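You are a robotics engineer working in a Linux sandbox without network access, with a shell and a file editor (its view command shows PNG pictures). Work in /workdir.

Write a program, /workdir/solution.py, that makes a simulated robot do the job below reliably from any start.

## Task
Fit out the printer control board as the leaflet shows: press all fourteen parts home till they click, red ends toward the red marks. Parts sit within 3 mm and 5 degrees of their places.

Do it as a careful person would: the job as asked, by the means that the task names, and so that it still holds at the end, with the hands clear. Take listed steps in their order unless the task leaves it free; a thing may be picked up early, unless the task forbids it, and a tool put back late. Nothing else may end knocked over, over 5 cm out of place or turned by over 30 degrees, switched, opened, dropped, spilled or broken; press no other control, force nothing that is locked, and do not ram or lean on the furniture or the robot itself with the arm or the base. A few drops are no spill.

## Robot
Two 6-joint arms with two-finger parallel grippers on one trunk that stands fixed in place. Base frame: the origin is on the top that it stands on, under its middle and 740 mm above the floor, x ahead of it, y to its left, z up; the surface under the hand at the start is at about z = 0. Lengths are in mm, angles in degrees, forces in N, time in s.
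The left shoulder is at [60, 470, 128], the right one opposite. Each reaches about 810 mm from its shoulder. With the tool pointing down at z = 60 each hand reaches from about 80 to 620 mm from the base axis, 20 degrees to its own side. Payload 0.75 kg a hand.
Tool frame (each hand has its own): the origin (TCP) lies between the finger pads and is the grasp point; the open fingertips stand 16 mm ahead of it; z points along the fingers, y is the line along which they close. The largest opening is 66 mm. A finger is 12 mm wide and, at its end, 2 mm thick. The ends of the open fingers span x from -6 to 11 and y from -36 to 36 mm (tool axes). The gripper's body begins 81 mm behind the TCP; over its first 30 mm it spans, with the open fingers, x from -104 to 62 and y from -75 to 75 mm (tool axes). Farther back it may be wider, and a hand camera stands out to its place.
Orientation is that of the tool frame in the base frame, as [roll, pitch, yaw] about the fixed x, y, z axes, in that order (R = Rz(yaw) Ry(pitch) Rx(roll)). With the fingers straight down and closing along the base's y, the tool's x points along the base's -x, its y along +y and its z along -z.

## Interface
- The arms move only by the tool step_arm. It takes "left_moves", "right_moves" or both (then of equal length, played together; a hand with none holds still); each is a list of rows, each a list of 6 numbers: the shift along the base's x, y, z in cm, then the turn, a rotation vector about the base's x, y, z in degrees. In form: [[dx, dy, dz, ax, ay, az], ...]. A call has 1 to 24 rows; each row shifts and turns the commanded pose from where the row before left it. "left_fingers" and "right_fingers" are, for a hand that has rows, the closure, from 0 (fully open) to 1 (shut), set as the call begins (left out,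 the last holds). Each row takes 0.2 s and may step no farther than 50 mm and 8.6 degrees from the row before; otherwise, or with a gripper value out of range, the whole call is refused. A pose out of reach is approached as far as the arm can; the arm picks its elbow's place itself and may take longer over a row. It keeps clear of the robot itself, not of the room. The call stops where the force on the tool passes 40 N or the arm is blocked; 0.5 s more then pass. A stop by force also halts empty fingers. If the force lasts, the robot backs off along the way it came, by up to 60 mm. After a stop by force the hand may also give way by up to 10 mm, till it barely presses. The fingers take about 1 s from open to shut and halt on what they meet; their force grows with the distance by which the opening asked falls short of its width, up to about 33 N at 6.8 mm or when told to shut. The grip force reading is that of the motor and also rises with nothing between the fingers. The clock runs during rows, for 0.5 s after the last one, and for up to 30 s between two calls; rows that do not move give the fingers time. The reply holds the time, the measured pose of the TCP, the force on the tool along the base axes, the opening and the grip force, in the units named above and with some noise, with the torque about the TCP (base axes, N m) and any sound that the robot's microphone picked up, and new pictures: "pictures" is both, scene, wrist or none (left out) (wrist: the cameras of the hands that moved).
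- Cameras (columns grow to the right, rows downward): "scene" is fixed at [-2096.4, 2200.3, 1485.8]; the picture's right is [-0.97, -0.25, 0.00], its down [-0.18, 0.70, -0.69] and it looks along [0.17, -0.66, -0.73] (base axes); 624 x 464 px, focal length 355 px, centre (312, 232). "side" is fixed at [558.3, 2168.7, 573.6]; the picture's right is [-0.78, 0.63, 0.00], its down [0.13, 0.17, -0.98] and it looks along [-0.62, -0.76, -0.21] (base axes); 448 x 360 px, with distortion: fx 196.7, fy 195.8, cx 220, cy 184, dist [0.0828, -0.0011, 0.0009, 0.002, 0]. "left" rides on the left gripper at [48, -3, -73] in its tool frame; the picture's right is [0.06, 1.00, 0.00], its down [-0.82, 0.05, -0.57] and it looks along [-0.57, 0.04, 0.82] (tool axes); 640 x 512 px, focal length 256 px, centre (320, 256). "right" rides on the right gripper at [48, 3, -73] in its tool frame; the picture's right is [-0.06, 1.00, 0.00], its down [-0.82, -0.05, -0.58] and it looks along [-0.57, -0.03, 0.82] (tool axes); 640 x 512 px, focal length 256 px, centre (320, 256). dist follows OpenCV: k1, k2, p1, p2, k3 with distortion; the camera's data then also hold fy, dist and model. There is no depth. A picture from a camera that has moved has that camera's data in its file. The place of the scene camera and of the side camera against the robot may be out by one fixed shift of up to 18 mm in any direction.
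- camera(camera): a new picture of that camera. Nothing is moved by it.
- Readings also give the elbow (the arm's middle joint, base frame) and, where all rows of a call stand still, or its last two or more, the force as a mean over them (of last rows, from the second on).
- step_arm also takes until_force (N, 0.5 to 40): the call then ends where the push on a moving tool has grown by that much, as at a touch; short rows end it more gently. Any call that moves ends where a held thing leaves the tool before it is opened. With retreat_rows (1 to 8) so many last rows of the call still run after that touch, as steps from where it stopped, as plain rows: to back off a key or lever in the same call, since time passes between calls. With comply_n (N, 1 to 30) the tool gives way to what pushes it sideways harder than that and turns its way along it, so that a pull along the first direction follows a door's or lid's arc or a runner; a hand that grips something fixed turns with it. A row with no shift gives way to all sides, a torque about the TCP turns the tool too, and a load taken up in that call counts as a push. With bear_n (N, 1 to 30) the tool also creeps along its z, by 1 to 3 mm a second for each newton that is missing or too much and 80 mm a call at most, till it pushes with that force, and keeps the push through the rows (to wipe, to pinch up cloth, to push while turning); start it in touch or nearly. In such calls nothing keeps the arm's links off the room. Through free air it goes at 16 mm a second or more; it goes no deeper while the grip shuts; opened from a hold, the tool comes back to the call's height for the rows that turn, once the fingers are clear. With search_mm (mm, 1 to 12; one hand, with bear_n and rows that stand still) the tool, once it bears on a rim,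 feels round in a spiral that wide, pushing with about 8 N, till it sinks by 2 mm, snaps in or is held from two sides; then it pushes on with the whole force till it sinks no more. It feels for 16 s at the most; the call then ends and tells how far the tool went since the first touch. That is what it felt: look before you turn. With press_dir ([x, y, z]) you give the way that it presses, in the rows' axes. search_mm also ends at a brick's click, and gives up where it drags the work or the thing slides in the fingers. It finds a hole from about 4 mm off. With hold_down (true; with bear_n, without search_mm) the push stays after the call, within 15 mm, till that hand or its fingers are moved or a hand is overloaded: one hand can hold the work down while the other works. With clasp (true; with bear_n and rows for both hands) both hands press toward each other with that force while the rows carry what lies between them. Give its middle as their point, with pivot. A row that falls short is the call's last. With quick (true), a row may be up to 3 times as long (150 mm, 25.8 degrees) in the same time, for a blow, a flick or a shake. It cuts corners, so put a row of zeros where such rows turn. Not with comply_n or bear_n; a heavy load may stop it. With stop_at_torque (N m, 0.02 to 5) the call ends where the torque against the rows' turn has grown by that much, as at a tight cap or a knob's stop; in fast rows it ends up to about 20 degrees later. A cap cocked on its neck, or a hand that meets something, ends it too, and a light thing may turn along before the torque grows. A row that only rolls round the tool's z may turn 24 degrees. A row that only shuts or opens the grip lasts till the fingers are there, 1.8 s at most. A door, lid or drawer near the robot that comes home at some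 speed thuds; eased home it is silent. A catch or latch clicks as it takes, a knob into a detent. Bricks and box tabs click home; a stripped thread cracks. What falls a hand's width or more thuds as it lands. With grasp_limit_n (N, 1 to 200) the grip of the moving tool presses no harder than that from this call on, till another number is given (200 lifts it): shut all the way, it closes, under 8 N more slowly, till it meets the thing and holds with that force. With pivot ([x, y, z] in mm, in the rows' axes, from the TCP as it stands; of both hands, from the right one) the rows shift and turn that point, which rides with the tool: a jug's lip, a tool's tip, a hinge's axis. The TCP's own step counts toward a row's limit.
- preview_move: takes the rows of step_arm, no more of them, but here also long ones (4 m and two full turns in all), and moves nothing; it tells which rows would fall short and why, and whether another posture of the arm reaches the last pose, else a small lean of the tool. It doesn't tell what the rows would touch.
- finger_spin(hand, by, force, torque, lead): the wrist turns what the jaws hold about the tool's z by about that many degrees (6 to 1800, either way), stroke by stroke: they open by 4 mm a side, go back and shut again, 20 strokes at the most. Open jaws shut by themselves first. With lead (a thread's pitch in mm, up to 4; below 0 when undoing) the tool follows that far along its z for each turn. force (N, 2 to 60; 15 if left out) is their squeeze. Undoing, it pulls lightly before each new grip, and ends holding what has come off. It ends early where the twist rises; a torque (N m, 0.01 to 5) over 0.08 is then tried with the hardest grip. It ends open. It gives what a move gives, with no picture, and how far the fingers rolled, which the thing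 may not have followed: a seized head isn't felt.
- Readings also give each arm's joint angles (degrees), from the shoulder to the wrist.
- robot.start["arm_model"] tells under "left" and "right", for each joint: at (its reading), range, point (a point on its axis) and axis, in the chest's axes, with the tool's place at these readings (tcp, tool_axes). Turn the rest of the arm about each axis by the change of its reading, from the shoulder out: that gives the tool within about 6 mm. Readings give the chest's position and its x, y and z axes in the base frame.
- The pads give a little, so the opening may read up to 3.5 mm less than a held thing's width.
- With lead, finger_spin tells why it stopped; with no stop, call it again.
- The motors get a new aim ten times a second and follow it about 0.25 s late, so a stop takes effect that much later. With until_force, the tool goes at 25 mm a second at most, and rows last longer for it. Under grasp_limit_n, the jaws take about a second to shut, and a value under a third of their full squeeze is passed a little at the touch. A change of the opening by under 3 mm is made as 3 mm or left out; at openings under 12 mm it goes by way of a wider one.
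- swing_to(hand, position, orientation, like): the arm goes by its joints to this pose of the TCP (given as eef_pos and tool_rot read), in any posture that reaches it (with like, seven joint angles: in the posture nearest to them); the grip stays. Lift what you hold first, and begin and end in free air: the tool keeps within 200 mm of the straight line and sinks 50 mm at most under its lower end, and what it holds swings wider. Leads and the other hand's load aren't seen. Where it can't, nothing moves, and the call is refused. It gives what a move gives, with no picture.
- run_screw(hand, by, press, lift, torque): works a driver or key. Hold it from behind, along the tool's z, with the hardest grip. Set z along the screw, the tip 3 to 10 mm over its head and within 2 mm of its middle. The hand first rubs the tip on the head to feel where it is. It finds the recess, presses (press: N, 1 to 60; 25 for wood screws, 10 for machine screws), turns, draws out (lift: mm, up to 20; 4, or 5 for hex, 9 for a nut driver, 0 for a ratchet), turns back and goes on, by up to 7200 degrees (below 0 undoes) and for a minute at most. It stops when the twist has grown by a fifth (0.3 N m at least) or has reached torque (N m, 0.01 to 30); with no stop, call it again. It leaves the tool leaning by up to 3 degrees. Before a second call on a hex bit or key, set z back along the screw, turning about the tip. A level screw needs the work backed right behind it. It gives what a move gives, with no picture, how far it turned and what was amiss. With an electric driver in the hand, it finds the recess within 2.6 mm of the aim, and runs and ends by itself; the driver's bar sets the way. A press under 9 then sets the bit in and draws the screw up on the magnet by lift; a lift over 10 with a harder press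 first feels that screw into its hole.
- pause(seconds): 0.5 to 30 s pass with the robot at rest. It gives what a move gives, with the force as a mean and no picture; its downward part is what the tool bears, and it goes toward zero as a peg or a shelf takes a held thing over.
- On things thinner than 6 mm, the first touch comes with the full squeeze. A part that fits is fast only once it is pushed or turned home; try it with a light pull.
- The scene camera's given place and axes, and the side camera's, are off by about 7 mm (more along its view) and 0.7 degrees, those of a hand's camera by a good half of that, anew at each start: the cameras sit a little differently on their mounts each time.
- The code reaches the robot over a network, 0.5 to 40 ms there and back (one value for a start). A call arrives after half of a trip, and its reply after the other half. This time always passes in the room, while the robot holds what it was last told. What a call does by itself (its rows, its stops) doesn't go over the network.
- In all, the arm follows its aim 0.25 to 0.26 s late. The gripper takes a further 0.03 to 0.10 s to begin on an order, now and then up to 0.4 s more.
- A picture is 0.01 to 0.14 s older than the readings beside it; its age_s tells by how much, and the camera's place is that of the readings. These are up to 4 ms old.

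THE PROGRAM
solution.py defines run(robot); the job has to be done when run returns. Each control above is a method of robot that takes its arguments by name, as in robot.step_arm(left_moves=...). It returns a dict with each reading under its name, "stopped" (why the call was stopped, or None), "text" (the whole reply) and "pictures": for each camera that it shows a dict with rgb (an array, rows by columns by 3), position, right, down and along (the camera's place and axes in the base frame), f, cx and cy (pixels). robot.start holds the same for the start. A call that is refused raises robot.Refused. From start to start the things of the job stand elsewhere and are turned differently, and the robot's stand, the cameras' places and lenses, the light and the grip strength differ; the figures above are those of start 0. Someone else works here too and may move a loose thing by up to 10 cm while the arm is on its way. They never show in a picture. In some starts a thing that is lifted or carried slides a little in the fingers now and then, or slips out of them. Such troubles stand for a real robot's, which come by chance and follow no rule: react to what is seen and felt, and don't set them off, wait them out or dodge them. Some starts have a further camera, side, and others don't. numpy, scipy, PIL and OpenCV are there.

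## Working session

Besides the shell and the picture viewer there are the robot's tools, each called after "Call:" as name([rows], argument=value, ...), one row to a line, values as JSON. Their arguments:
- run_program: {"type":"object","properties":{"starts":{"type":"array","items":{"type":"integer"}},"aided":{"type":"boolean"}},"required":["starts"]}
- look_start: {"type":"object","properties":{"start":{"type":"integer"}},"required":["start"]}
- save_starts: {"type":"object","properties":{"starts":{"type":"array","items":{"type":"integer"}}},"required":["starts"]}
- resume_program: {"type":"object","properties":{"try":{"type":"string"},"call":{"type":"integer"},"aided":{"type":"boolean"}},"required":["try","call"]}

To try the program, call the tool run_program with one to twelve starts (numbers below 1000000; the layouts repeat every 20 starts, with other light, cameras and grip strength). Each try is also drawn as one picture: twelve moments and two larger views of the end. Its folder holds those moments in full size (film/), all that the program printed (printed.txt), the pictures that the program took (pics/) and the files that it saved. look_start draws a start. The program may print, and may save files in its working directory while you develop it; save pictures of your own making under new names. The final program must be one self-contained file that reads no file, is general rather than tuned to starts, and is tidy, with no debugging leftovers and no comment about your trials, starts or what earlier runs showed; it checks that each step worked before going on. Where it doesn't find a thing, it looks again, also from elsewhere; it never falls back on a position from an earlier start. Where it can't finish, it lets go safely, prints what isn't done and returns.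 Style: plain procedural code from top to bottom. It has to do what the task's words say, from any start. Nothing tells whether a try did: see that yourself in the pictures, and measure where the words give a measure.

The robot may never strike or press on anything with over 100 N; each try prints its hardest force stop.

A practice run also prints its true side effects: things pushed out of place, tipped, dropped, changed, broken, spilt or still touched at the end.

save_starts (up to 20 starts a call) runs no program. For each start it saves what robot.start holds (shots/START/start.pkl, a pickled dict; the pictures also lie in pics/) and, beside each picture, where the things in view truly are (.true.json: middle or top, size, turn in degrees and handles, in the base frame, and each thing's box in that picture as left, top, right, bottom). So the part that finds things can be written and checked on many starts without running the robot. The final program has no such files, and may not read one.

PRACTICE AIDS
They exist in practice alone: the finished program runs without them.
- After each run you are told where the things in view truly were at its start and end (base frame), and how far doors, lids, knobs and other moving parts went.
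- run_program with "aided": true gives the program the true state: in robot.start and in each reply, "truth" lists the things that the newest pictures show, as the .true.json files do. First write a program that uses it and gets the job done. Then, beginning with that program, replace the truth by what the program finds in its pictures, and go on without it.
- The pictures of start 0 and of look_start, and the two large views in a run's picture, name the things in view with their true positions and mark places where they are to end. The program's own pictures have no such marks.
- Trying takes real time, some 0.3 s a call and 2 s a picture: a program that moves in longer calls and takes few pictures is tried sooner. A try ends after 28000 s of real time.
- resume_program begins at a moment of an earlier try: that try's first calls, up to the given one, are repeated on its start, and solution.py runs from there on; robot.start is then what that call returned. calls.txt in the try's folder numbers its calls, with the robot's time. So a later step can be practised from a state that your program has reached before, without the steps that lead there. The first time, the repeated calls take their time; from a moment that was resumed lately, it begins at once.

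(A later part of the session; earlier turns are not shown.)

View /tmp/a.png

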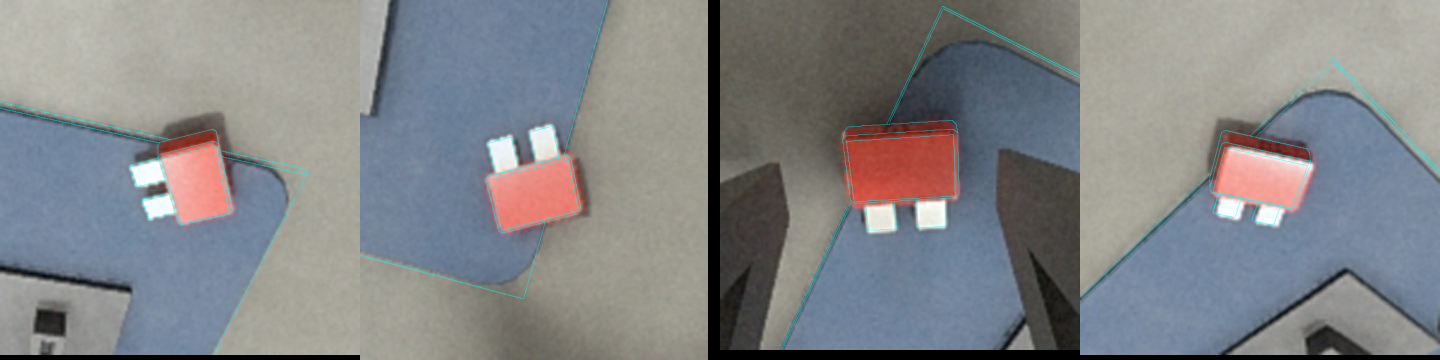

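```bash
cd /workdir && wc -l src/*.py && cat mk && cat src/j_hand.py
```

```text
   69 src/a_geo.py
   90 src/b_models.py
  192 src/c_vis.py
  179 src/d_find.py
  216 src/e_arm.py
  158 src/f_space.py
  168 src/g_calib.py
  147 src/h_survey.py
  128 src/i_plan.py
  206 src/j_hand.py
   90 src/y_run.py
 1643 total
#!/bin/bash
# mk [extra dev files...] : builds solution.py
cd /workdir; cat src/[a-y]_*.py "$@" > solution.py; python3 -m py_compile solution.py && wc -l solution.py


# Watching a held part.

TURNS = np.r_[-40:-10:5, -10:11:2, 15:41:5]
SLIDES = np.array([(0.27 * a - 0.45 * b, 0, 0.135 * a + 0.89 * b) for a in range(-30, 31) for b in range(-8, 9)])


def edge_field(shot):
    """The picture's edges as vectors at twice their angle, each scaled by the strongest edge close to it."""
    tone = cv2.GaussianBlur(np.log(shot['rgb'] + 20), (0, 0), 0.9)
    gx, gy = cv2.Sobel(tone, -1, 1, 0) / 8, cv2.Sobel(tone, -1, 0, 1) / 8
    strength = np.sqrt((gx * gx + gy * gy).sum(2)) + 1e-6
    field = np.dstack([(gx * gx - gy * gy).sum(2), 2 * (gx * gy).sum(2)])
    return field / (strength * (cv2.dilate(strength, np.ones((5, 5))) + 0.06))[..., None]


def marks_on(shot, solids, T, scenery):
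    """Points on a body that the picture shows, in the body's frame, and the edge field there."""
    own, front = (render(bodies, shot['lens'], (0, 0, *shot['hidden'].shape[::-1]), 1, shot['up'])[0] for bodies in ([(solids, T)], scenery))
    own = np.where(own > 0, own, cv2.dilate(own, np.ones((5, 5))))
    v, u = np.random.default_rng(0).permutation(np.argwhere(own > cv2.dilate(front, np.ones((5, 5)))))[:1200].T
    rays = np.c_[(np.c_[u, v] + 0.5 - shot['lens'][1:]) / shot['lens'][0], np.ones(len(u))]
    return apply(inv(T), rays / own[v, u][:, None]), edge_field(shot)[v, u]


def slides_since(arm, held, shot):
    """The likeliest plain slide of the part since its marks were taken, and the likeliest with any turn: its new pose, the turn and the match."""
    (points, vectors), field, C = held['marks'], edge_field(shot), inv(arm['mount'])
    found = []
    for turn in TURNS:
        T = frame(TIP, (0, turn, 0)) @ frame(-TIP) @ held['pose']
        places = (apply(C @ T, points) + (SLIDES @ C[:3, :3].T)[:, None]).astype('f')
        seen = sample(field, project(shot['lens'], places) - 0.5).reshape(len(SLIDES), -1)
        lengths = norm(SLIDES, axis=1)
        matches = seen @ vectors.ravel() / (norm(seen, axis=1) * norm(vectors) + 1) - 0.008 * lengths - 0.025 * (lengths > 0.4)
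        found.append(dict(pose=frame(SLIDES[matches.argmax()]) @ T, turn=turn, match=matches.max() - 0.004 * abs(turn)))
    return found[TURNS.tolist().index(0)], max(found, key=lambda slide: slide['match'])


def watch_held(job, arm, held, shot):
    """Follows the held part's pose in the hand, and notes how well it fits and whether it has turned there."""
    kind, tool, C = held['kind'], true_pose(arm, shot['q']), inv(arm['mount'])
    scenery = [(fingers(shot['gap'] + 0.8), C)] + [(KINDS[part['kind']]['solids'], inv(shot['pose']) @ part['pose']) for part in job['loose']]
    bare = dict(shot, hidden=grow(cover_of(shot, [(knuckles(shot['gap']), C)]), 3))
    if kind == 'relay':
        bare['rgb'] = cv2.morphologyEx(shot['rgb'], cv2.MORPH_OPEN, np.ones((5, 5)))

    def fitted(pose):
        return fit_part(bare, kind, tool @ pose, scenery, loosely(pose, apply(inv(pose), TIP), (0.8, 0.4, 0.6), (0.6, 0.3, 0.6)), (4, 3, 2))

    if len(held['marks'][0]) > 600:
        slide, turning = slides_since(arm, held, shot)
        if turning['match'] - slide['match'] + 0.3 * (fitted(turning['pose'])[1] - fitted(slide['pose'])[1]) > (0.015 if held['pressed'] else 0.06):
            slide = turning
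        if slide['match'] > 0.36:
            held.update(pose=slide['pose'], turned=held['turned'] or abs(slide['turn']) > 3)
        else:
            held['fit'] = 0
    T, edges, _ = fitted(held['pose'])
    if edges > max(held['fit'], 0.44):
        held.update(pose=inv(tool) @ T, fit=edges)
    held['marks'] = marks_on(shot, KINDS[kind]['solids'], C @ held['pose'], scenery)


# Taking, carrying and setting down.

def opening(arm, gap):
    return {arm['hand'] + '_fingers': float(np.clip(1 - gap / 66, 0, 1))}


def shift_by(arm, T, step=4, **options):
    return drive(arm, line(arm, true_pose(arm), T, step), **options)


def let_go(arm, gap):
    play(arm, REST * 2, **opening(arm, gap))
    shift_by(arm, raised(true_pose(arm), 28), 6, picture=True, rest=3)


def holding(arm, held):
    return abs(arm['gap'] - held['width'] + 1.5) < 2.3


def pick(job, part, option, trusting):
    """Takes hold of a part. Gives what is held, or None."""
    arm, kind, T = option['arm'], part['kind'], part['pose']
    take_turn(job, arm)
    above = outline_of(kind, T)[:, 2].max() + 9 - apply(T @ option['grip'], finger_points(option['gap']))[:, 2].min()
    if not travel(job, arm, raised(T @ option['grip'], above), picture=True, **opening(arm, option['gap'])):
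        return None
    shot, lean = take_shot(arm), grounded(job, kind, T)[1]
    view = judge(weigh_colours(shot, floor_of(job), [(board_solids(job), inv(shot['pose']) @ job['board'])]), kind, T, lean)
    if view and view['rating'] > 4.5:
        T = blend([(T, on_table(kind, T, (1, 1, 0.6), (1, 1, 2))), (view['pose'], view['doubt'])])
    elif not trusting and fit_part(shot, kind, T, [], on_table(kind, T, (1, 1, 0.6), (1, 1, 2)), (4, 3, 2))[1] < 0.3:
        return None
    goal = T @ option['grip']
    hover = raised(goal, 2.5 * option['thin'])
    if (settle(arm, raised(goal, above), (1.5, 4), 3) and shift_by(arm, hover) and settle(arm, hover, (1.1, 1.2), 3, TIP)
            and (not option['thin'] or shift_by(arm, raised(goal, -2), 1.5, free=False))):
        play(arm, REST * 2, picture=True, **opening(arm, 0))
        pose, G = inv(true_pose(arm)) @ T, option['square']
        at = apply(pose @ G, TIP)
        square = Rotation.align_vectors([(0, 1, 0)], [(pose @ G)[:3, 1]])[0].as_rotvec(degrees=True)
        held = dict(kind=kind, width=option['width'], thin=option['thin'], pose=frame(at * (1, 0, 1), square) @ frame(-at) @ pose,
                    marks=[[]], fit=0, turned=False, pressed=False)
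        if holding(arm, held):
            forget(job, part)
            watch_held(job, arm, held, take_shot(arm))
            if not held['fit']:
                carry(job, arm, held, raised(T, 25))
            return held
    let_go(arm, option['gap'])
    return None


def carry(job, arm, held, place):
    """Takes the held part to a pose and looks at it there. Gives the picture, or None where it did not get there in the grip."""
    for _ in range(3):
        arrived = travel(job, arm, place @ inv(held['pose']), picture=True)
        if not holding(arm, held):
            return None
        if arrived:
            shot = take_shot(arm)
            watch_held(job, arm, held, shot)
            return shot
    return None


def set_down(job, arm, held, place):
    """Sets the held part down on the table in this pose and lists it there. Where it has left the hand, the table is due for a new survey."""
    if arm['gap'] > 2.5:
        carry(job, arm, held, raised(place, 20))
    goal = place @ inv(held['pose'])
    if arm['gap'] > 2.5 and shift_by(arm, raised(goal, 3)) and settle(arm, raised(goal, 3), (2, 1.5), 2):
        shift_by(arm, raised(goal, -2), 1.5, free=False)
    if arm['gap'] > 2.5:
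        let_go(arm, arm['gap'] + 10)
        job['loose'].append(dict(kind=held['kind'], pose=place, trust=20))
    else:
        job['looked'][:] = 0


# Pressing parts home.

def board_from_here(job, shot, others):
    """The board's pose as this picture shows it."""
    seen, edges, _ = fit_pose(shot, board_solids(job), inv(shot['pose']) @ job['board'], [1.5, 1.5, 1.5, 0.4, 0.4, 0.4], (6, 4, 3, 2), others)
    return shot['pose'] @ seen if edges > 0.25 else job['board']


def bear_down(arm, **options):
    """Pushes straight down, aiming against the way that the soft joints give. A stop at the lightest touch then takes the push off."""
    J = jacobian(arm['hand'], arm['q'])[:3]
    give = J @ ((DROOP + SAG) * J[2]) * (0.25, 0.25, 1)
    pushing = play(arm, REST * 6, press_dir=(-give / norm(give)).tolist(), **options)
    for _ in range(3):
        pushing = pushing and play(arm, [[0, 0, -0.15, 0, 0, 0]] * 10, until_force=0.5)


def lower_into(arm, held, place):
    """Brings the pins down on the mouth of the socket, keeping them over it. Tells whether it moved without a stop."""
    goal, depth, pins = place @ inv(held['pose']), KINDS[held['kind']]['depth'], held['pose'][:3, 3]
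    return (shift_by(arm, raised(goal, depth + 3), 2) and settle(arm, raised(goal, depth + 3), (0.5, 1.5), 5, pins)
            and shift_by(arm, raised(goal, depth - 2.5), 1.5, free=False) and settle(arm, raised(goal, depth - 2.5), (0.6, 30), 2, pins, False))


def in_socket(arm, held, place):
    off = twist(inv(place) @ true_pose(arm) @ held['pose'])
    return holding(arm, held) and off[2] < KINDS[held['kind']]['depth'] - 2.5 and norm(off[:2]) < 3 and norm(off[3:]) < 9


def press_again(arm, held, place):
    """Lets a part straighten in its socket, takes a new grip on it there and pushes harder."""
    play(arm, REST * 2, **opening(arm, held['width'] + 5))
    settle(arm, raised(place, 1) @ inv(held['pose']), (0.7, 1), 3, TIP)
    play(arm, REST * 2, **opening(arm, 0))
    if holding(arm, held):
        bear_down(arm, bear_n=28)


def press_home(job, arm, held, home, tries):
    """Brings the held part over its socket and presses it in. Tells whether it clicked."""
    kind, clicks = held['kind'], arm['clicks']
    for attempt in range(tries, tries + (1 if held['thin'] else 4)):
        shot = carry(job, arm, held, raised(job['board'] @ home, KINDS[kind]['depth'] + 9))
        if not shot or ((held['turned'] or not held['fit']) and tries < 4):
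            return False
        place = board_from_here(job, shot, [(KINDS[kind]['solids'], inv(arm['mount']) @ held['pose'])]) @ home
        if not effort(job, arm, obstacles(job), place @ inv(held['pose']), [held['width'] + 1], 0):
            return False
        held['pressed'] = True
        if lower_into(arm, held, place):
            bear_down(arm, bear_n=24, search_mm=2 if held['thin'] and attempt % 3 < 2 else 3)
        if arm['clicks'] == clicks and in_socket(arm, held, place):
            bear_down(arm, bear_n=26)
        if arm['clicks'] == clicks and in_socket(arm, held, place):
            watch_held(job, arm, held, take_shot(arm))
        for _ in range(2):
            if arm['clicks'] == clicks and in_socket(arm, held, place):
                press_again(arm, held, place)
        if arm['clicks'] > clicks:
            let_go(arm, held['width'] + 6)
            return True
    return False
```

```bash
cd /workdir && cat src/y_run.py && cat src/e_arm.py
```

```text
# The job.

def new_job(robot):
    arms = []
    for hand in SIDE:
        arm = dict(hand=hand, robot=robot, both=arms, zero=np.zeros(6), sag=SAG, tool=np.eye(4), shots=[], views=[],
                   clicks=0, slack=SLACK, droop=DROOP, doubt=np.diag(np.r_[np.zeros(6), 0.15 * SLACK, 0.15 * DROOP] ** 2))
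        take_readings(arm, robot.start)
        reset_aim(arm)
        picture = robot.start['pictures'][hand]
        camera = frame(picture['position'])
        camera[:3, :3] = Rotation.from_matrix(np.array([picture['right'], picture['down'], picture['along']]).T).as_matrix()
        arm['mount'] = inv(arm['read']) @ camera
        arms.append(arm)
    return dict(arms=arms, active=None, board=frame((330, 0, BOARD_HEIGHT)), sights=[], seated={}, loose=[], leaflet=155.0,
                looked=np.zeros(len(SPOTS)), plain=np.zeros(MAP_SHAPE, bool), free=np.zeros(MAP_SHAPE, 'f'), chance=np.random.default_rng(0))


def move_part(job, part, clear_of, attempt):
    """Looks at a listed part again, takes it up, and presses it home or sets it down. Tells whether it had a way to do so."""
    place, option = middle(part['kind'], part['pose']), plan(job, part, clear_of, 0)
    part = examine(job, option['arm'] if option else job['arms'][int(place[1] < 0)], part)
    if not part:
        job['looked'][norm(SPOTS - place, axis=1) < 120] = 0
        return True
    option = plan(job, part, clear_of, max(attempt - 1, 0))
    if not option:
        return False
    held = pick(job, part, option, attempt > 3)
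    if held and 'home' in option and press_home(job, option['arm'], held, option['home'], attempt):
        job['seated'][option['index']] = part['kind'], option['home']
        job['loose'] = [other for other in job['loose'] if other['kind'] in kinds_to_find(job)]
    elif held:
        set_down(job, option['arm'], held, option.get('place', part['pose']))
    return True


def make_room(job, part):
    """Moves one of the parts next to this one to a free place."""
    place = middle(part['kind'], part['pose'])

    def distance(other):
        return norm(middle(other['kind'], other['pose']) - place)

    for other in sorted(job['loose'], key=distance):
        if not same_place(other, part) and distance(other) < 110 and plan(job, other, [place], 0):
            return move_part(job, other, [place], 0)
    return False


def fill_socket(job, index):
    """Finds a part for a socket and brings it home."""
    kind, blocked = SOCKETS[index][0], []
    for attempt in range(14):
        if index in job['seated']:
            return
        survey(job, lambda: listed(job, kind, 8), 15)
        survey(job, lambda: listed(job, kind, 0), 2)
        if not listed(job, kind, 0):
            return
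        part = max(listed(job, kind, 0), key=lambda part: min(part['trust'], 12) - 5 * sum(same_place(part, other) for other in blocked))
        if not move_part(job, part, [], attempt) and not make_room(job, part):
            blocked.append(part)


def fit_out(job):
    for arm in job['arms']:
        take_turn(job, arm)
        if not measure_arm(job, arm):
            print('The board was not found.')
            return
    measure_leaflet(job)
    for arm in job['arms']:
        arm['views'] = survey_views(job, arm)
    survey(job, lambda: False, 60)
    for _ in range(2):
        for index in open_sockets(job):
            fill_socket(job, index)
        job['looked'][:] = 0


def run(robot):
    job = new_job(robot)
    fit_out(job)
    for arm in job['arms']:
        park(job, arm)
    missing = [SOCKETS[index][0] for index in open_sockets(job)]
    print('Not fitted: ' + ', '.join(missing) if missing else 'All fourteen parts clicked home.')


# Moving an arm.

SIDE = dict(left=1, right=-1)
TOOL = np.array([[0, 0, 1.0], [0, 1, 0], [-1, 0, 0]])
UPPER, OFFSET, FORE, HAND = 300.0, 60.0, 300.0, 199.7
JOINT_ENDS = np.array([170, 68, 174, 170, 121, 170])
REST = [[0.0] * 6]

# For each joint, in degrees and degrees per N m: the half width of its friction band and how that grows with the load,
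# how far the reading droops under the aim, and how far the link sags under the reading.
SLACK = np.array([0.13, 0.57, 0.29, 0.11, 0.21, 0.12])
SLACK_PER_LOAD = np.array([0, 0.08, 0.02, 0, 0, 0])
DROOP = np.array([0, 0.18, 0.095, 0.8, 0.35, 0])
SAG = np.array([0, 0, 0, 0.35, 0.35, 0])


def spin(axis, degrees):
    c, s = np.cos(np.radians(degrees)), np.sin(np.radians(degrees))
    R = np.eye(3)
    a, b = (axis + 1) % 3, (axis + 2) % 3
    R[a, a], R[a, b], R[b, a], R[b, b] = c, -s, s, c
    return R


def linkage(hand, q):
    """Joint places, joint axes and the tool's pose at these joint angles."""
    place, R = np.array([60, 470 * SIDE[hand], 128.0]), np.eye(3)
    places, axes = [], []
    for axis, angle, link in zip((2, 1, 1, 0, 1, 0), q - [0, 0, 90, 0, 0, 0],
                                 ((0, 0, 0), (OFFSET, 0, UPPER), (FORE, 0, 0), (0, 0, 0), (0, 0, 0), (HAND, 0, 0))):
        places.append(place)
        axes.append(R[:, axis])
        R = R @ spin(axis, angle)
        place = place + R @ link
    T = np.eye(4)
    T[:3, :3], T[:3, 3] = R @ TOOL, place
    return np.array(places), np.array(axes), T


def forward(hand, q):
    return linkage(hand, q)[2]


def jacobian(hand, q):
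    """The tool's shift and turn for a degree of each joint."""
    places, axes, T = linkage(hand, q)
    return np.vstack([np.radians(np.cross(axes, T[:3, 3] - places)).T, axes.T])


def backward(hand, T):
    """Joint angles for a tool pose; out of reach, the elbow comes out straight."""
    F = T[:3, :3] @ TOOL.T
    wrist = T[:3, 3] - HAND * F[:, 0] - [60, 470 * SIDE[hand], 128]
    upper, crank = np.hypot(OFFSET, UPPER), np.arctan2(OFFSET, UPPER)
    bend = np.arccos(np.clip((wrist @ wrist - upper ** 2 - FORE ** 2) / (2 * upper * FORE), -1, 1))
    lean = np.arctan2(np.hypot(*wrist[:2]), wrist[2]) - np.arctan2(FORE * np.sin(bend), upper + FORE * np.cos(bend))
    q = np.degrees([np.arctan2(wrist[1], wrist[0]), lean - crank, bend + crank])
    W = (spin(2, q[0]) @ spin(1, q[1] + q[2] - 90)).T @ F
    return np.r_[q, np.degrees([np.arctan2(W[1, 0], -W[2, 0]), np.arccos(np.clip(W[0, 0], -1, 1)), np.arctan2(W[0, 1], W[0, 2])])]


def weights(hand, q):
    """Torque of the arm's own weight on each joint, in N m."""
    places, axes, T = linkage(hand, q)
    masses = ((1, 0.8, (places[1] + places[2]) / 2), (2, 0.75, (places[2] + places[3]) / 2 + 30 * axes[3]), (5, 0.85, places[4] + 90 * axes[5]))
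    return sum(mass * 9.81e-3 * (np.arange(6) <= last) * ((at - places)[:, 0] * axes[:, 1] - (at - places)[:, 1] * axes[:, 0])
               for last, mass, at in masses)


def true_pose(arm, q=None):
    q = arm['q'] if q is None else q
    return forward(arm['hand'], q + arm['zero'] + arm['sag'] * weights(arm['hand'], q)) @ arm['tool']


def readings_for(arm, T):
    q = backward(arm['hand'], T @ inv(arm['tool'])) - arm['zero']
    return q - arm['sag'] * weights(arm['hand'], q)


def take_readings(arm, reply):
    hand = arm['hand']
    T = frame(reply[hand + '_eef_pos'])
    T[:3, :3] = Rotation.from_euler('xyz', reply[hand + '_tool_rot'], degrees=True).as_matrix()
    arm.update(q=backward(hand, T), read=T, gap=reply[hand + '_finger_gap'], force=np.array(reply[hand + '_ft_force']), reply=reply)


def friction(arm, q):
    """The middle of the band of aims within which the joints stay at these readings, and its half width."""
    load = weights(arm['hand'], q)
    return q - arm['droop'] * load, arm['slack'] + SLACK_PER_LOAD * abs(load)


def aim_rates(arm):
    """How the joints' aims change with a shift of the commanded pose in the base frame and a turn of it in its own."""
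    rates = inv(jacobian(arm['hand'], backward(arm['hand'], arm['aim'])))
    return np.c_[rates[:, :3], rates[:, 3:] @ arm['aim'][:3, :3]]


def reset_aim(arm):
    """At the start and after a stop, the commanded pose is the one that holds the arm where it is."""
    arm['aim'] = forward(arm['hand'], 0.2 * arm['q'] + 0.8 * friction(arm, arm['q'])[0])
    spread = 0.25 * inv(aim_rates(arm))
    arm['doubt'][:6] = arm['doubt'][:, :6] = 0
    arm['doubt'][:6, :6] = spread @ spread.T


def learn_aim(arm, side, known):
    """Corrects the commanded pose, the slack and the droop from the joints that are known to lie at one side of their band."""
    centre, slack = friction(arm, arm['q'])
    miss = (centre + slack * side - backward(arm['hand'], arm['aim']))[known]
    H = np.c_[aim_rates(arm), -np.diag(side), np.diag(weights(arm['hand'], arm['q']))][known]
    doubt, noise = arm['doubt'] + np.diag([0.15] * 3 + [0.03] * 3 + [0] * 12) ** 2, 0.17 ** 2 * np.eye(len(miss))
    if miss @ np.linalg.solve(H @ doubt @ H.T + noise, miss) > 40:
        doubt = doubt + np.diag([10] * 3 + [1.5] * 3 + [0] * 12) ** 2
    gain = doubt @ H.T @ inv(H @ doubt @ H.T + noise)
    x = gain @ miss
    arm.update(aim=frame(x[:3]) @ arm['aim'] @ frame(turn=x[3:6]), slack=arm['slack'] + x[6:12], droop=arm['droop'] + x[12:],
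               doubt=doubt - gain @ H @ doubt)


def rows_through(arm, aims):
    """Rows that take the commanded pose through these joint angles."""
    rows, last = [], arm['aim']
    for aim in aims:
        T = forward(arm['hand'], aim)
        row = np.r_[(T[:3, 3] - last[:3, 3]) / 10, twist(T @ inv(last))[3:]]
        count = int(max(norm(row[:3]) / 4.8, norm(row[3:]) / 8)) + 1
        rows += [(row / count).tolist()] * count
        last = T
    return rows


def play(arm, rows, picture=False, **options):
    """Runs any number of rows and keeps track of the readings and the commanded pose. Tells whether they all ran without a stop."""
    for first in range(0, len(rows), 24):
        try:
            reply = arm['robot'].step_arm(**{arm['hand'] + '_moves': rows[first:first + 24]}, **options,
                                          pictures='wrist' if picture and first + 24 >= len(rows) else 'none')
        except arm['robot'].Refused as refusal:
            print('A move was refused:', refusal)
            return False
        for row in np.array(rows[first:first + 24]):
            arm['aim'] = frame(arm['aim'][:3, 3] + 10 * row[:3], row[3:]) @ frame(-arm['aim'][:3, 3]) @ arm['aim']
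        arm['clicks'] += 'heard' in reply['text'] and 'snap' in reply['text']
        for each in arm['both']:
            take_readings(each, reply)
        if reply['stopped'] or 'out of reach' in reply['text']:
            for each in arm['both'] if reply['stopped'] else [arm]:
                reset_aim(each)
            return False
    return True


def drive(arm, path, picture=False, rest=1, free=True, **options):
    """Follows joint readings, aiming past each joint's friction in the way it turns. Tells whether it got through."""
    start = last = arm['q']
    centre, slack = friction(arm, start)
    lead = backward(arm['hand'], arm['aim']) - centre
    side = before = np.clip(lead / slack, -1, 1)
    stuck = np.clip(lead - slack * side, -0.5, 0.5) * (len(path) == 1)
    aims, run = [], np.zeros(6)
    for q in path:
        side = np.clip(side + (q - last) / 0.04, -1, 1)
        run = np.clip(run + q - last, -0.5, 0.5)
        centre, slack = friction(arm, q)
        aims.append(centre + slack * side + stuck * (side == before))
        last = q
    if not play(arm, rows_through(arm, aims) + REST * rest, picture, **options):
        return False
    known = (abs(side) == 1) & ((run * side > 0.4) | ((arm['q'] - start) * side > 0.2) & (len(path) < 8))
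    if free and known.any():
        learn_aim(arm, side, known)
    return True


def line(arm, start, end, step):
    """Joint readings along a straight way between two true poses."""
    turn = twist(end @ inv(start))[3:]
    count = int(max(norm(end[:3, 3] - start[:3, 3]) / step, norm(turn) / 6)) + 1
    path = []
    for share in np.arange(1, count + 1) / count:
        T = frame(turn=share * turn) @ start
        T[:3, 3] = start[:3, 3] + share * (end[:3, 3] - start[:3, 3])
        path.append(readings_for(arm, T))
    return path


def arc(arm, start, end):
    """Joint readings evenly spaced between two sets of them."""
    count = int(np.max(abs(end - start) / [3, 3, 4, 6, 6, 7])) + 1
    return [start + (end - start) * k / count for k in range(1, count + 1)]


def settle(arm, T, within, tries, point=(0, 0, 16), free=True):
    """Corrects the pose in small steps, mostly by the wrist, till a point of the tool is that close, across and in height.
    Tells whether it moved without a stop."""
    for _ in range(tries):
        now = true_pose(arm)
        miss = np.r_[apply(T, point) - apply(now, point), twist(T @ inv(now))[3:]]
        if norm(miss[:2]) < within[0] and abs(miss[2]) < within[1] and norm(miss[3:]) < 1.2:
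            break
        J = jacobian(arm['hand'], arm['q'])
        J[:3] += np.radians(np.cross(J[3:].T, now[:3, :3] @ point)).T
        scale = np.array([1 / within[0], 1 / within[0], 1 / within[1], 0.6, 0.6, 0.6])
        best = None
        for joints in ((3, 4, 5), (0, 4, 5), (0, 1, 4, 5), (0, 1, 3, 4, 5), (0, 1, 2, 3, 4, 5)):
            A = (J * scale[:, None])[:, joints]
            step = np.linalg.lstsq(A, miss * scale, rcond=None)[0]
            cost = norm(A @ step - miss * scale) + 0.5 * (1 in joints) + 0.3 * (2 in joints) + 0.1 * (0 in joints)
            if best is None or cost < best[0]:
                best = cost, np.bincount(joints, step, 6)
        if not drive(arm, [arm['q'] + best[1]], free=free):
            return False
    return True
```

```bash
cd /workdir && cat src/i_plan.py && cat src/f_space.py
```

```text
# Choosing grips.

def socket_poses(index):
    """A part's poses in the board's frame when it is home in this socket."""
    kind, mouth, turn = SOCKETS[index]
    turns = {'display': [0], 'processor': [0], 'driver': [0], 'knob': range(0, 360, 60)}.get(kind, [0, 180])
    return [frame(mouth, (0, 0, turn + more)) @ frame((0, 0, -KINDS[kind]['depth'])) for more in turns]


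def grasps_of(kind, T):
    """Ways to hold a part that rests in this pose: the tool's pose on the part, the width there, and a cost."""
    size, up = KINDS[kind]['size'], T[2, :3]
    thin, bottom = abs(up) @ size < 8, outline_of(kind, T)[:, 2].min()
    grips = [(downward(point, 90 * (axis == 0) + turn), width, 0.4 * rank, firm) for rank, (axis, width, point, firm) in enumerate(KINDS[kind]['grips'])
             for turn in (range(0, 360, 15) if kind == 'knob' else (0, 180))]
    if up[2] < 0.5:
        grips += [(frame((0, 0, size[2] / 2), np.roll((0, 90 * way, 0), 2 * (abs(up[1]) > 0.5))) @ downward((0, 0, 0), turn), size[2], 3, False)
                  for way in (-1, 1) for turn in (0, 90, 180, 270)]
    grasps = []
    for G, width, cost, firm in grips:
        if abs(up @ G[:3, 1]) > 0.3 or (cost == 3 and abs(G[2, 1]) < 0.5):
            continue
        level = np.degrees(np.arctan2(up @ G[:3, 0], -up @ G[:3, 2]))
        for lean in (0, 8, -8, 16, -16, 24, -24, 32, -32) + (-44, -47, -50, -53, -56, -59) * int(up[2] < 0.5):
            for roll in (0, 6, -6) if abs(lean) < 20 else (0,):
                hand = T @ G @ frame(TIP, (0, lean - level, 0)) @ frame(turn=(roll, 0, 0)) @ frame(-TIP)
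                if kind == 'driver':
                    hand = frame(T[:3, 2] * min(abs(lean), 28) / 12) @ hand
                height = apply(hand, finger_points(width))[:, 2].min() - bottom
                hand = raised(hand, -height if thin else max(2 - height, 0))
                if apply(hand, BODY)[:, 2].min() > bottom + 6:
                    grasps.append(dict(grip=inv(T) @ hand, square=G, width=width, firm=firm and not roll, thin=thin,
                                       cost=cost + (min(abs(lean), 36) / 25) ** 2 + abs(roll) / 3))
    return grasps


def effort(job, arm, boxes, T, gaps, least=-1.5):
    """What it costs to have the hand in this pose, with the best of these openings; None where it cannot be with the least room asked."""
    q = readings_for(arm, T)
    stretch = max(strain(job, arm, q), strain(job, arm, readings_for(arm, raised(T, 30))))
    if stretch > 1:
        return None
    for gap in gaps:
        tips, body = room(job, boxes, T, gap)
        if body < 4:
            return None
        if tips > 2.5:
            break
    if tips < least:
        return None
    return 2.5 * stretch ** 2 + max(2.5 - tips, 0) * 0.8 + max(14 - body, 0) * 0.2 + (gaps[0] - gap) * 0.1 + (q[5] / 200) ** 2, gap


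def pick_options(job, boxes, T, grasps):
    """The grasps with which an arm can take a part from this pose."""
    options = []
    for grasp in grasps:
        for arm in [grasp['arm']] if 'arm' in grasp else job['arms']:
            found = effort(job, arm, boxes, T @ grasp['grip'], [min(grasp['width'] + more, 66) for more in (15, 10, 6)])
            if found:
                options.append(dict(grasp, arm=arm, gap=found[1], cost=grasp['cost'] + found[0]))
    return options


def socket_options(job, boxes, index, grasps):
    """The grasps with which an arm can press a part home."""
    options = []
    for grasp in grasps:
        slant = 12 * max(grasp['grip'][2, 2] + 0.82, 0)
        if not grasp['firm'] or slant > 1.7:
            continue
        for arm in [grasp['arm']] if 'arm' in grasp else job['arms']:
            ways = [dict(grasp, arm=arm, index=index, home=home, cost=grasp['cost'] + found[0] + slant) for home in socket_poses(index)
                    for found in [effort(job, arm, boxes, job['board'] @ home @ grasp['grip'], [grasp['width'] + 5], 0.7)] if found]
            options += sorted(ways, key=lambda way: way['cost'])[:1]
    return sorted(options, key=lambda option: option['cost'])


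def free_spots(job, boxes, clear_of):
    """Plain places near the board to set a part down on, with room round them and away from these places; the best first."""
    x, y, _ = apply(inv(job['board']), SPOTS).T
    spots = SPOTS[(x < job['leaflet'] - 50) & (abs(y) < 235) & (on_map(job['free'], SPOTS) > 20)] * (1, 1, 0) + (0, 0, floor_of(job) + 1)
    spots = np.array([spot for spot in spots if distances(boxes, spot[None] + (0, 0, 8))[0] > 29
                      and np.ptp(ground_under(job, spot + lattice((-18, -18, 0), (18, 18, 0), 18))) == 0]).reshape(-1, 3)
    merit = np.minimum(on_map(job['free'], spots), 40) - norm(spots[:, :2] - (170, 0), axis=1) / 6
    chosen = []
    for spot in spots[np.argsort(-merit)]:
        if all(norm(spot - other) > 28 for other in chosen) and all(norm(spot - place) > 130 for place in clear_of):
            chosen.append(spot)
    return chosen[:16]


def levelled(kind, T, stand_up):
    """A part's pose turned level in its present rest, or else so far up from its side that it drops on to its pins."""
    up = max((frame(turn=rest)[2, :3] for rest, _ in RESTS[kind]), key=lambda up: up @ T[2, :3]) + (0, 0, 5 * stand_up)
    return frame(turn=Rotation.align_vectors([(0, 0, 1)], [T[:3, :3] @ up])[0].as_rotvec(degrees=True)) @ T


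def from_the_top(grasps):
    return [grasp for grasp in grasps if grasp['grip'][2, 2] < -0.57]


def plan(job, part, clear_of, variety):
    """The next move for a part: a grasp, and its home or else a better place on the table to take it from.
    A part that is to be cleared away from some places does not go home yet."""
    kind, boxes = part['kind'], obstacles(job, part)
    index = next(index for index in open_sockets(job) if SOCKETS[index][0] == kind)
    grasps = [dict(grasp, cost=grasp['cost'] + variety * job['chance'].uniform(0, 0.6)) for grasp in grasps_of(kind, part['pose'])]
    picks = sorted(pick_options(job, boxes, part['pose'], grasps), key=lambda option: option['cost'])
    best = None if clear_of else next(iter(socket_options(job, boxes, index, picks)), None)
    if not picks or (best and best['cost'] < picks[0]['cost'] + 4.5):
        return best
    stand_up = kind == 'driver' and bool(from_the_top(picks))
    level = levelled(kind, part['pose'], stand_up)
    wanted = socket_options(job, boxes, index, grasps_of(kind, level))[:8] or from_the_top(grasps)
    for spot in free_spots(job, boxes, clear_of):
        for yaw in range(0, 360, 20):
            T = grounded(job, kind, frame(spot, (0, 0, yaw)) @ frame(-middle(kind, level)) @ level)[0]
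            onward = min([option['cost'] for option in pick_options(job, boxes, T, wanted)], default=30)
            for option in (from_the_top(picks) if stand_up else picks)[:24]:
                if best and option['cost'] + onward + 3 > best['cost']:
                    break
                found = effort(job, option['arm'], boxes, T @ option['grip'], [option['width'] + 8])
                if found and onward < 30 and (not best or option['cost'] + found[0] + onward + 3 < best['cost']):
                    best = dict(option, place=T, cost=option['cost'] + found[0] + onward + 3)
    return best


# Keeping clear of things.

TIP = np.array([3.3, 0, 16])


def lattice(low, high, step):
    """Points on the faces of a box."""
    axes = [np.linspace(a, b, int((b - a) / step) + 2) for a, b in zip(low, high)]
    points = np.stack(np.meshgrid(*axes), -1).reshape(-1, 3)
    return points[((points == low) | (points == high)).any(1)]


BODY = np.vstack([lattice((-28, -75, -100), (16, 75, -70), 16), lattice((-105, -22, -128), (-60, 22, -78), 16),
                  lattice((38, -7, -92), (62, 7, -68), 13), lattice((-35, -35, -235), (35, 35, -110), 36)])
FINGER = np.array([(x, y, 16 - d) for d in (0, 3, 6, 10, 14, 19, 25, 32, 40, 50, 60)
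                   for x in np.linspace(-1.6 - 0.38 * d, 8.3 + 0.194 * d + 7 * (d > 55), 4) for y in (0.105 * d, min(1.5 + 0.44 * d, 24))])


def finger_points(gap):
    return np.vstack([(FINGER + (0, gap / 2, 0)) * (1, s, 1) for s in (-1, 1)])


def bounds(solids, T):
    """The boxes round some solids, each as the inverse of its middle's pose and its half sizes."""
    return [(inv(T @ frame((s[0].min(0) + s[0].max(0)) / 2)), np.ptp(s[0], axis=0) / 2) for s in solids]


def part_bounds(kind, T):
    size = np.array(KINDS[kind]['size'])
    return [(inv(T @ frame((0, 0, size[2] / 2))), size / 2)]


def obstacles(job, but=None):
    """Boxes round the board, the fixtures, the mast and the parts."""
    boxes = bounds([s for s in BOARD if np.ptp(s[0][:, 2]) > 1] + FIXTURES, job['board']) + bounds([PLATE], raised(job['board'], -2.6))
    boxes += bounds(MAST, np.eye(4))
    for kind, T in job['seated'].values():
        boxes += bounds(KINDS[kind]['solids'], job['board'] @ T)
    for part in job['loose']:
        if part is not but:
            boxes += part_bounds(part['kind'], part['pose'])
    return np.array([b[0] for b in boxes]), np.array([b[1] for b in boxes])


def floor_of(job):
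    return job['board'][2, 3] - BOARD_HEIGHT


def ground_under(job, points):
    """The height of the level surface under each point."""
    places, heights = apply(inv(job['board']), points)[:, :2], np.full(len(points), -BOARD_HEIGHT * 1.0)
    for corners, _, _ in MATS + [PLATE] + BOARD[:2]:
        heights[((places > corners[:, :2].min(0)) & (places < corners[:, :2].max(0))).all(1)] = corners[:, 2].max()
    return job['board'][2, 3] + heights


def grounded(job, kind, T):
    """The part's pose at the height where it touches the surface under it, and how far it may lean there."""
    corners = outline_of(kind, T)
    ground = ground_under(job, corners)
    if np.ptp(ground) > 4:
        ground = np.full(len(corners), np.median(ground))
    return raised(T, -(corners[:, 2] - ground).min() - np.ptp(ground) / 3), 1 + 2.5 * np.ptp(ground)


def distances(boxes, points):
    """How far each point is from the nearest box."""
    poses, halves = boxes
    low, high = points.min(0), points.max(0)
    centres = -np.einsum('bji,bj->bi', poses[:, :3, :3], poses[:, :3, 3])
    near = norm(centres - np.clip(centres, low, high), axis=1) < norm(halves, axis=1) + 30
    if not near.any():
        return np.full(len(points), 30.0)
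    beyond = abs(points @ poses[near, :3, :3].transpose(0, 2, 1) + poses[near, None, :3, 3]) - halves[near, None]
    return np.minimum((norm(np.maximum(beyond, 0), axis=2) + np.minimum(beyond.max(2), 0)).min(0), 30)


def from_leaflet(job, points):
    """How far each point is in front of the plane that the leaflet leans in."""
    x, y, z = apply(inv(job['board']), points).T
    return 0.81 * (job['leaflet'] - x) + 0.59 * (z + BOARD_HEIGHT)


def room(job, boxes, T, gap):
    """The least room round the fingers, and round the rest of the hand."""
    tips, body = apply(T, finger_points(gap)), apply(T, BODY)
    body_room = min(distances(boxes, body).min(), from_leaflet(job, body).min(), body[:, 2].min() - floor_of(job) - 3)
    low = body[body[:, 2] < floor_of(job) + 40]
    if len(low):
        body_room = min(body_room, np.maximum(on_map(job['free'], low), low[:, 2] - floor_of(job) - 25).min())
    return distances(boxes, tips).min(), body_room


def strain(job, arm, q):
    """Grows as a joint nears the end of its range, the elbow the wall on the right, or the forearm the mast;
    over 1 the pose is not to be used."""
    _, _, elbow, _, wrist, _ = linkage(arm['hand'], q)[0]
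    forearm = np.linspace(elbow, wrist, 12)
    from_mast = norm(forearm - np.clip(forearm, MAST[1][0].min(0), MAST[1][0].max(0)), axis=1).min()
    return max((50 - q[2]) / 22, (q[1] - 55) / 11, (q[4] - 105) / 15, (25 - q[4]) / 15, (abs(q[5]) - 150) / 16, (abs(q[3]) - 120) / 40,
               (q[2] - 150) / 15, (abs(q[0]) - 100) / 20, (job['board'][1, 3] - 630 - elbow[1]) / 40, (62 - from_mast) / 32, 0)


def drawn_in(arm, T):
    """The pose, shifted toward the shoulder as far as the arm's reach asks."""
    wrist = T[:3, 3] - HAND * T[:3, 2] - [60, 470 * SIDE[arm['hand']], 128]
    over = 1 - np.sqrt(max(590 ** 2 - wrist[2] ** 2, 1)) / norm(wrist[:2])
    return frame((*(-max(over, 0) * wrist[:2]), 0)) @ T


def travel(job, arm, T, picture=False, **options):
    """Takes the hand up, across and down to a pose, above everything on the table."""
    boxes, now = obstacles(job), true_pose(arm)
    outline = np.vstack([finger_points(66), BODY])
    best = None
    for height in (85, 115, 150, 200):
        a, b = (drawn_in(arm, raised(P, max(0, floor_of(job) + height - apply(P, outline)[:, 2].min()))) for P in (now, T))
        across = arc(arm, readings_for(arm, a), readings_for(arm, b))
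        points = np.vstack([apply(true_pose(arm, q), outline[::3]) for q in across])
        margin = min(distances(boxes, points[points[:, 0] < 120]).min() if points[:, 0].min() < 120 else 30,
                     from_leaflet(job, points).min(), points[:, 2].min() - floor_of(job) - 55)
        if best is None or margin > best[0] + 2:
            best = margin, line(arm, now, a, 14) + across + line(arm, b, T, 14)
        if margin > 20:
            break
    return drive(arm, np.clip(best[1], -JOINT_ENDS, JOINT_ENDS), picture, 3 if picture else 1, **options)


def downward(place, yaw, tilt=0, roll=0):
    """A tool pose with its fingers down and its fingertips at a place."""
    return frame(place, (0, 0, yaw)) @ frame(turn=(0, 180 + tilt, 0)) @ frame(turn=(roll, 0, 0)) @ frame(-TIP)


def park(job, arm):
    home = downward((215, 400 * SIDE[arm['hand']], 220), 0)
    if norm(true_pose(arm)[:3, 3] - home[:3, 3]) > 60:
        travel(job, arm, home)


def take_turn(job, arm):
    """Gets the other arm out of this one's way."""
    job['active'] = arm
    for other in arm['both']:
        if other is not arm:
            park(job, other)


# A map of the table, in cells.

CELL, MAP_CORNER, MAP_SHAPE = 2.0, np.array([-100.0, -600.0]), (400, 600)
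MAP_PLACES = np.moveaxis(np.indices(MAP_SHAPE), 0, -1) * CELL + MAP_CORNER


def on_map(table, points):
    cells = np.clip(np.round((points[..., :2] - MAP_CORNER) / CELL), 0, np.array(MAP_SHAPE) - 1).astype(int)
    return table[cells[..., 0], cells[..., 1]]
```

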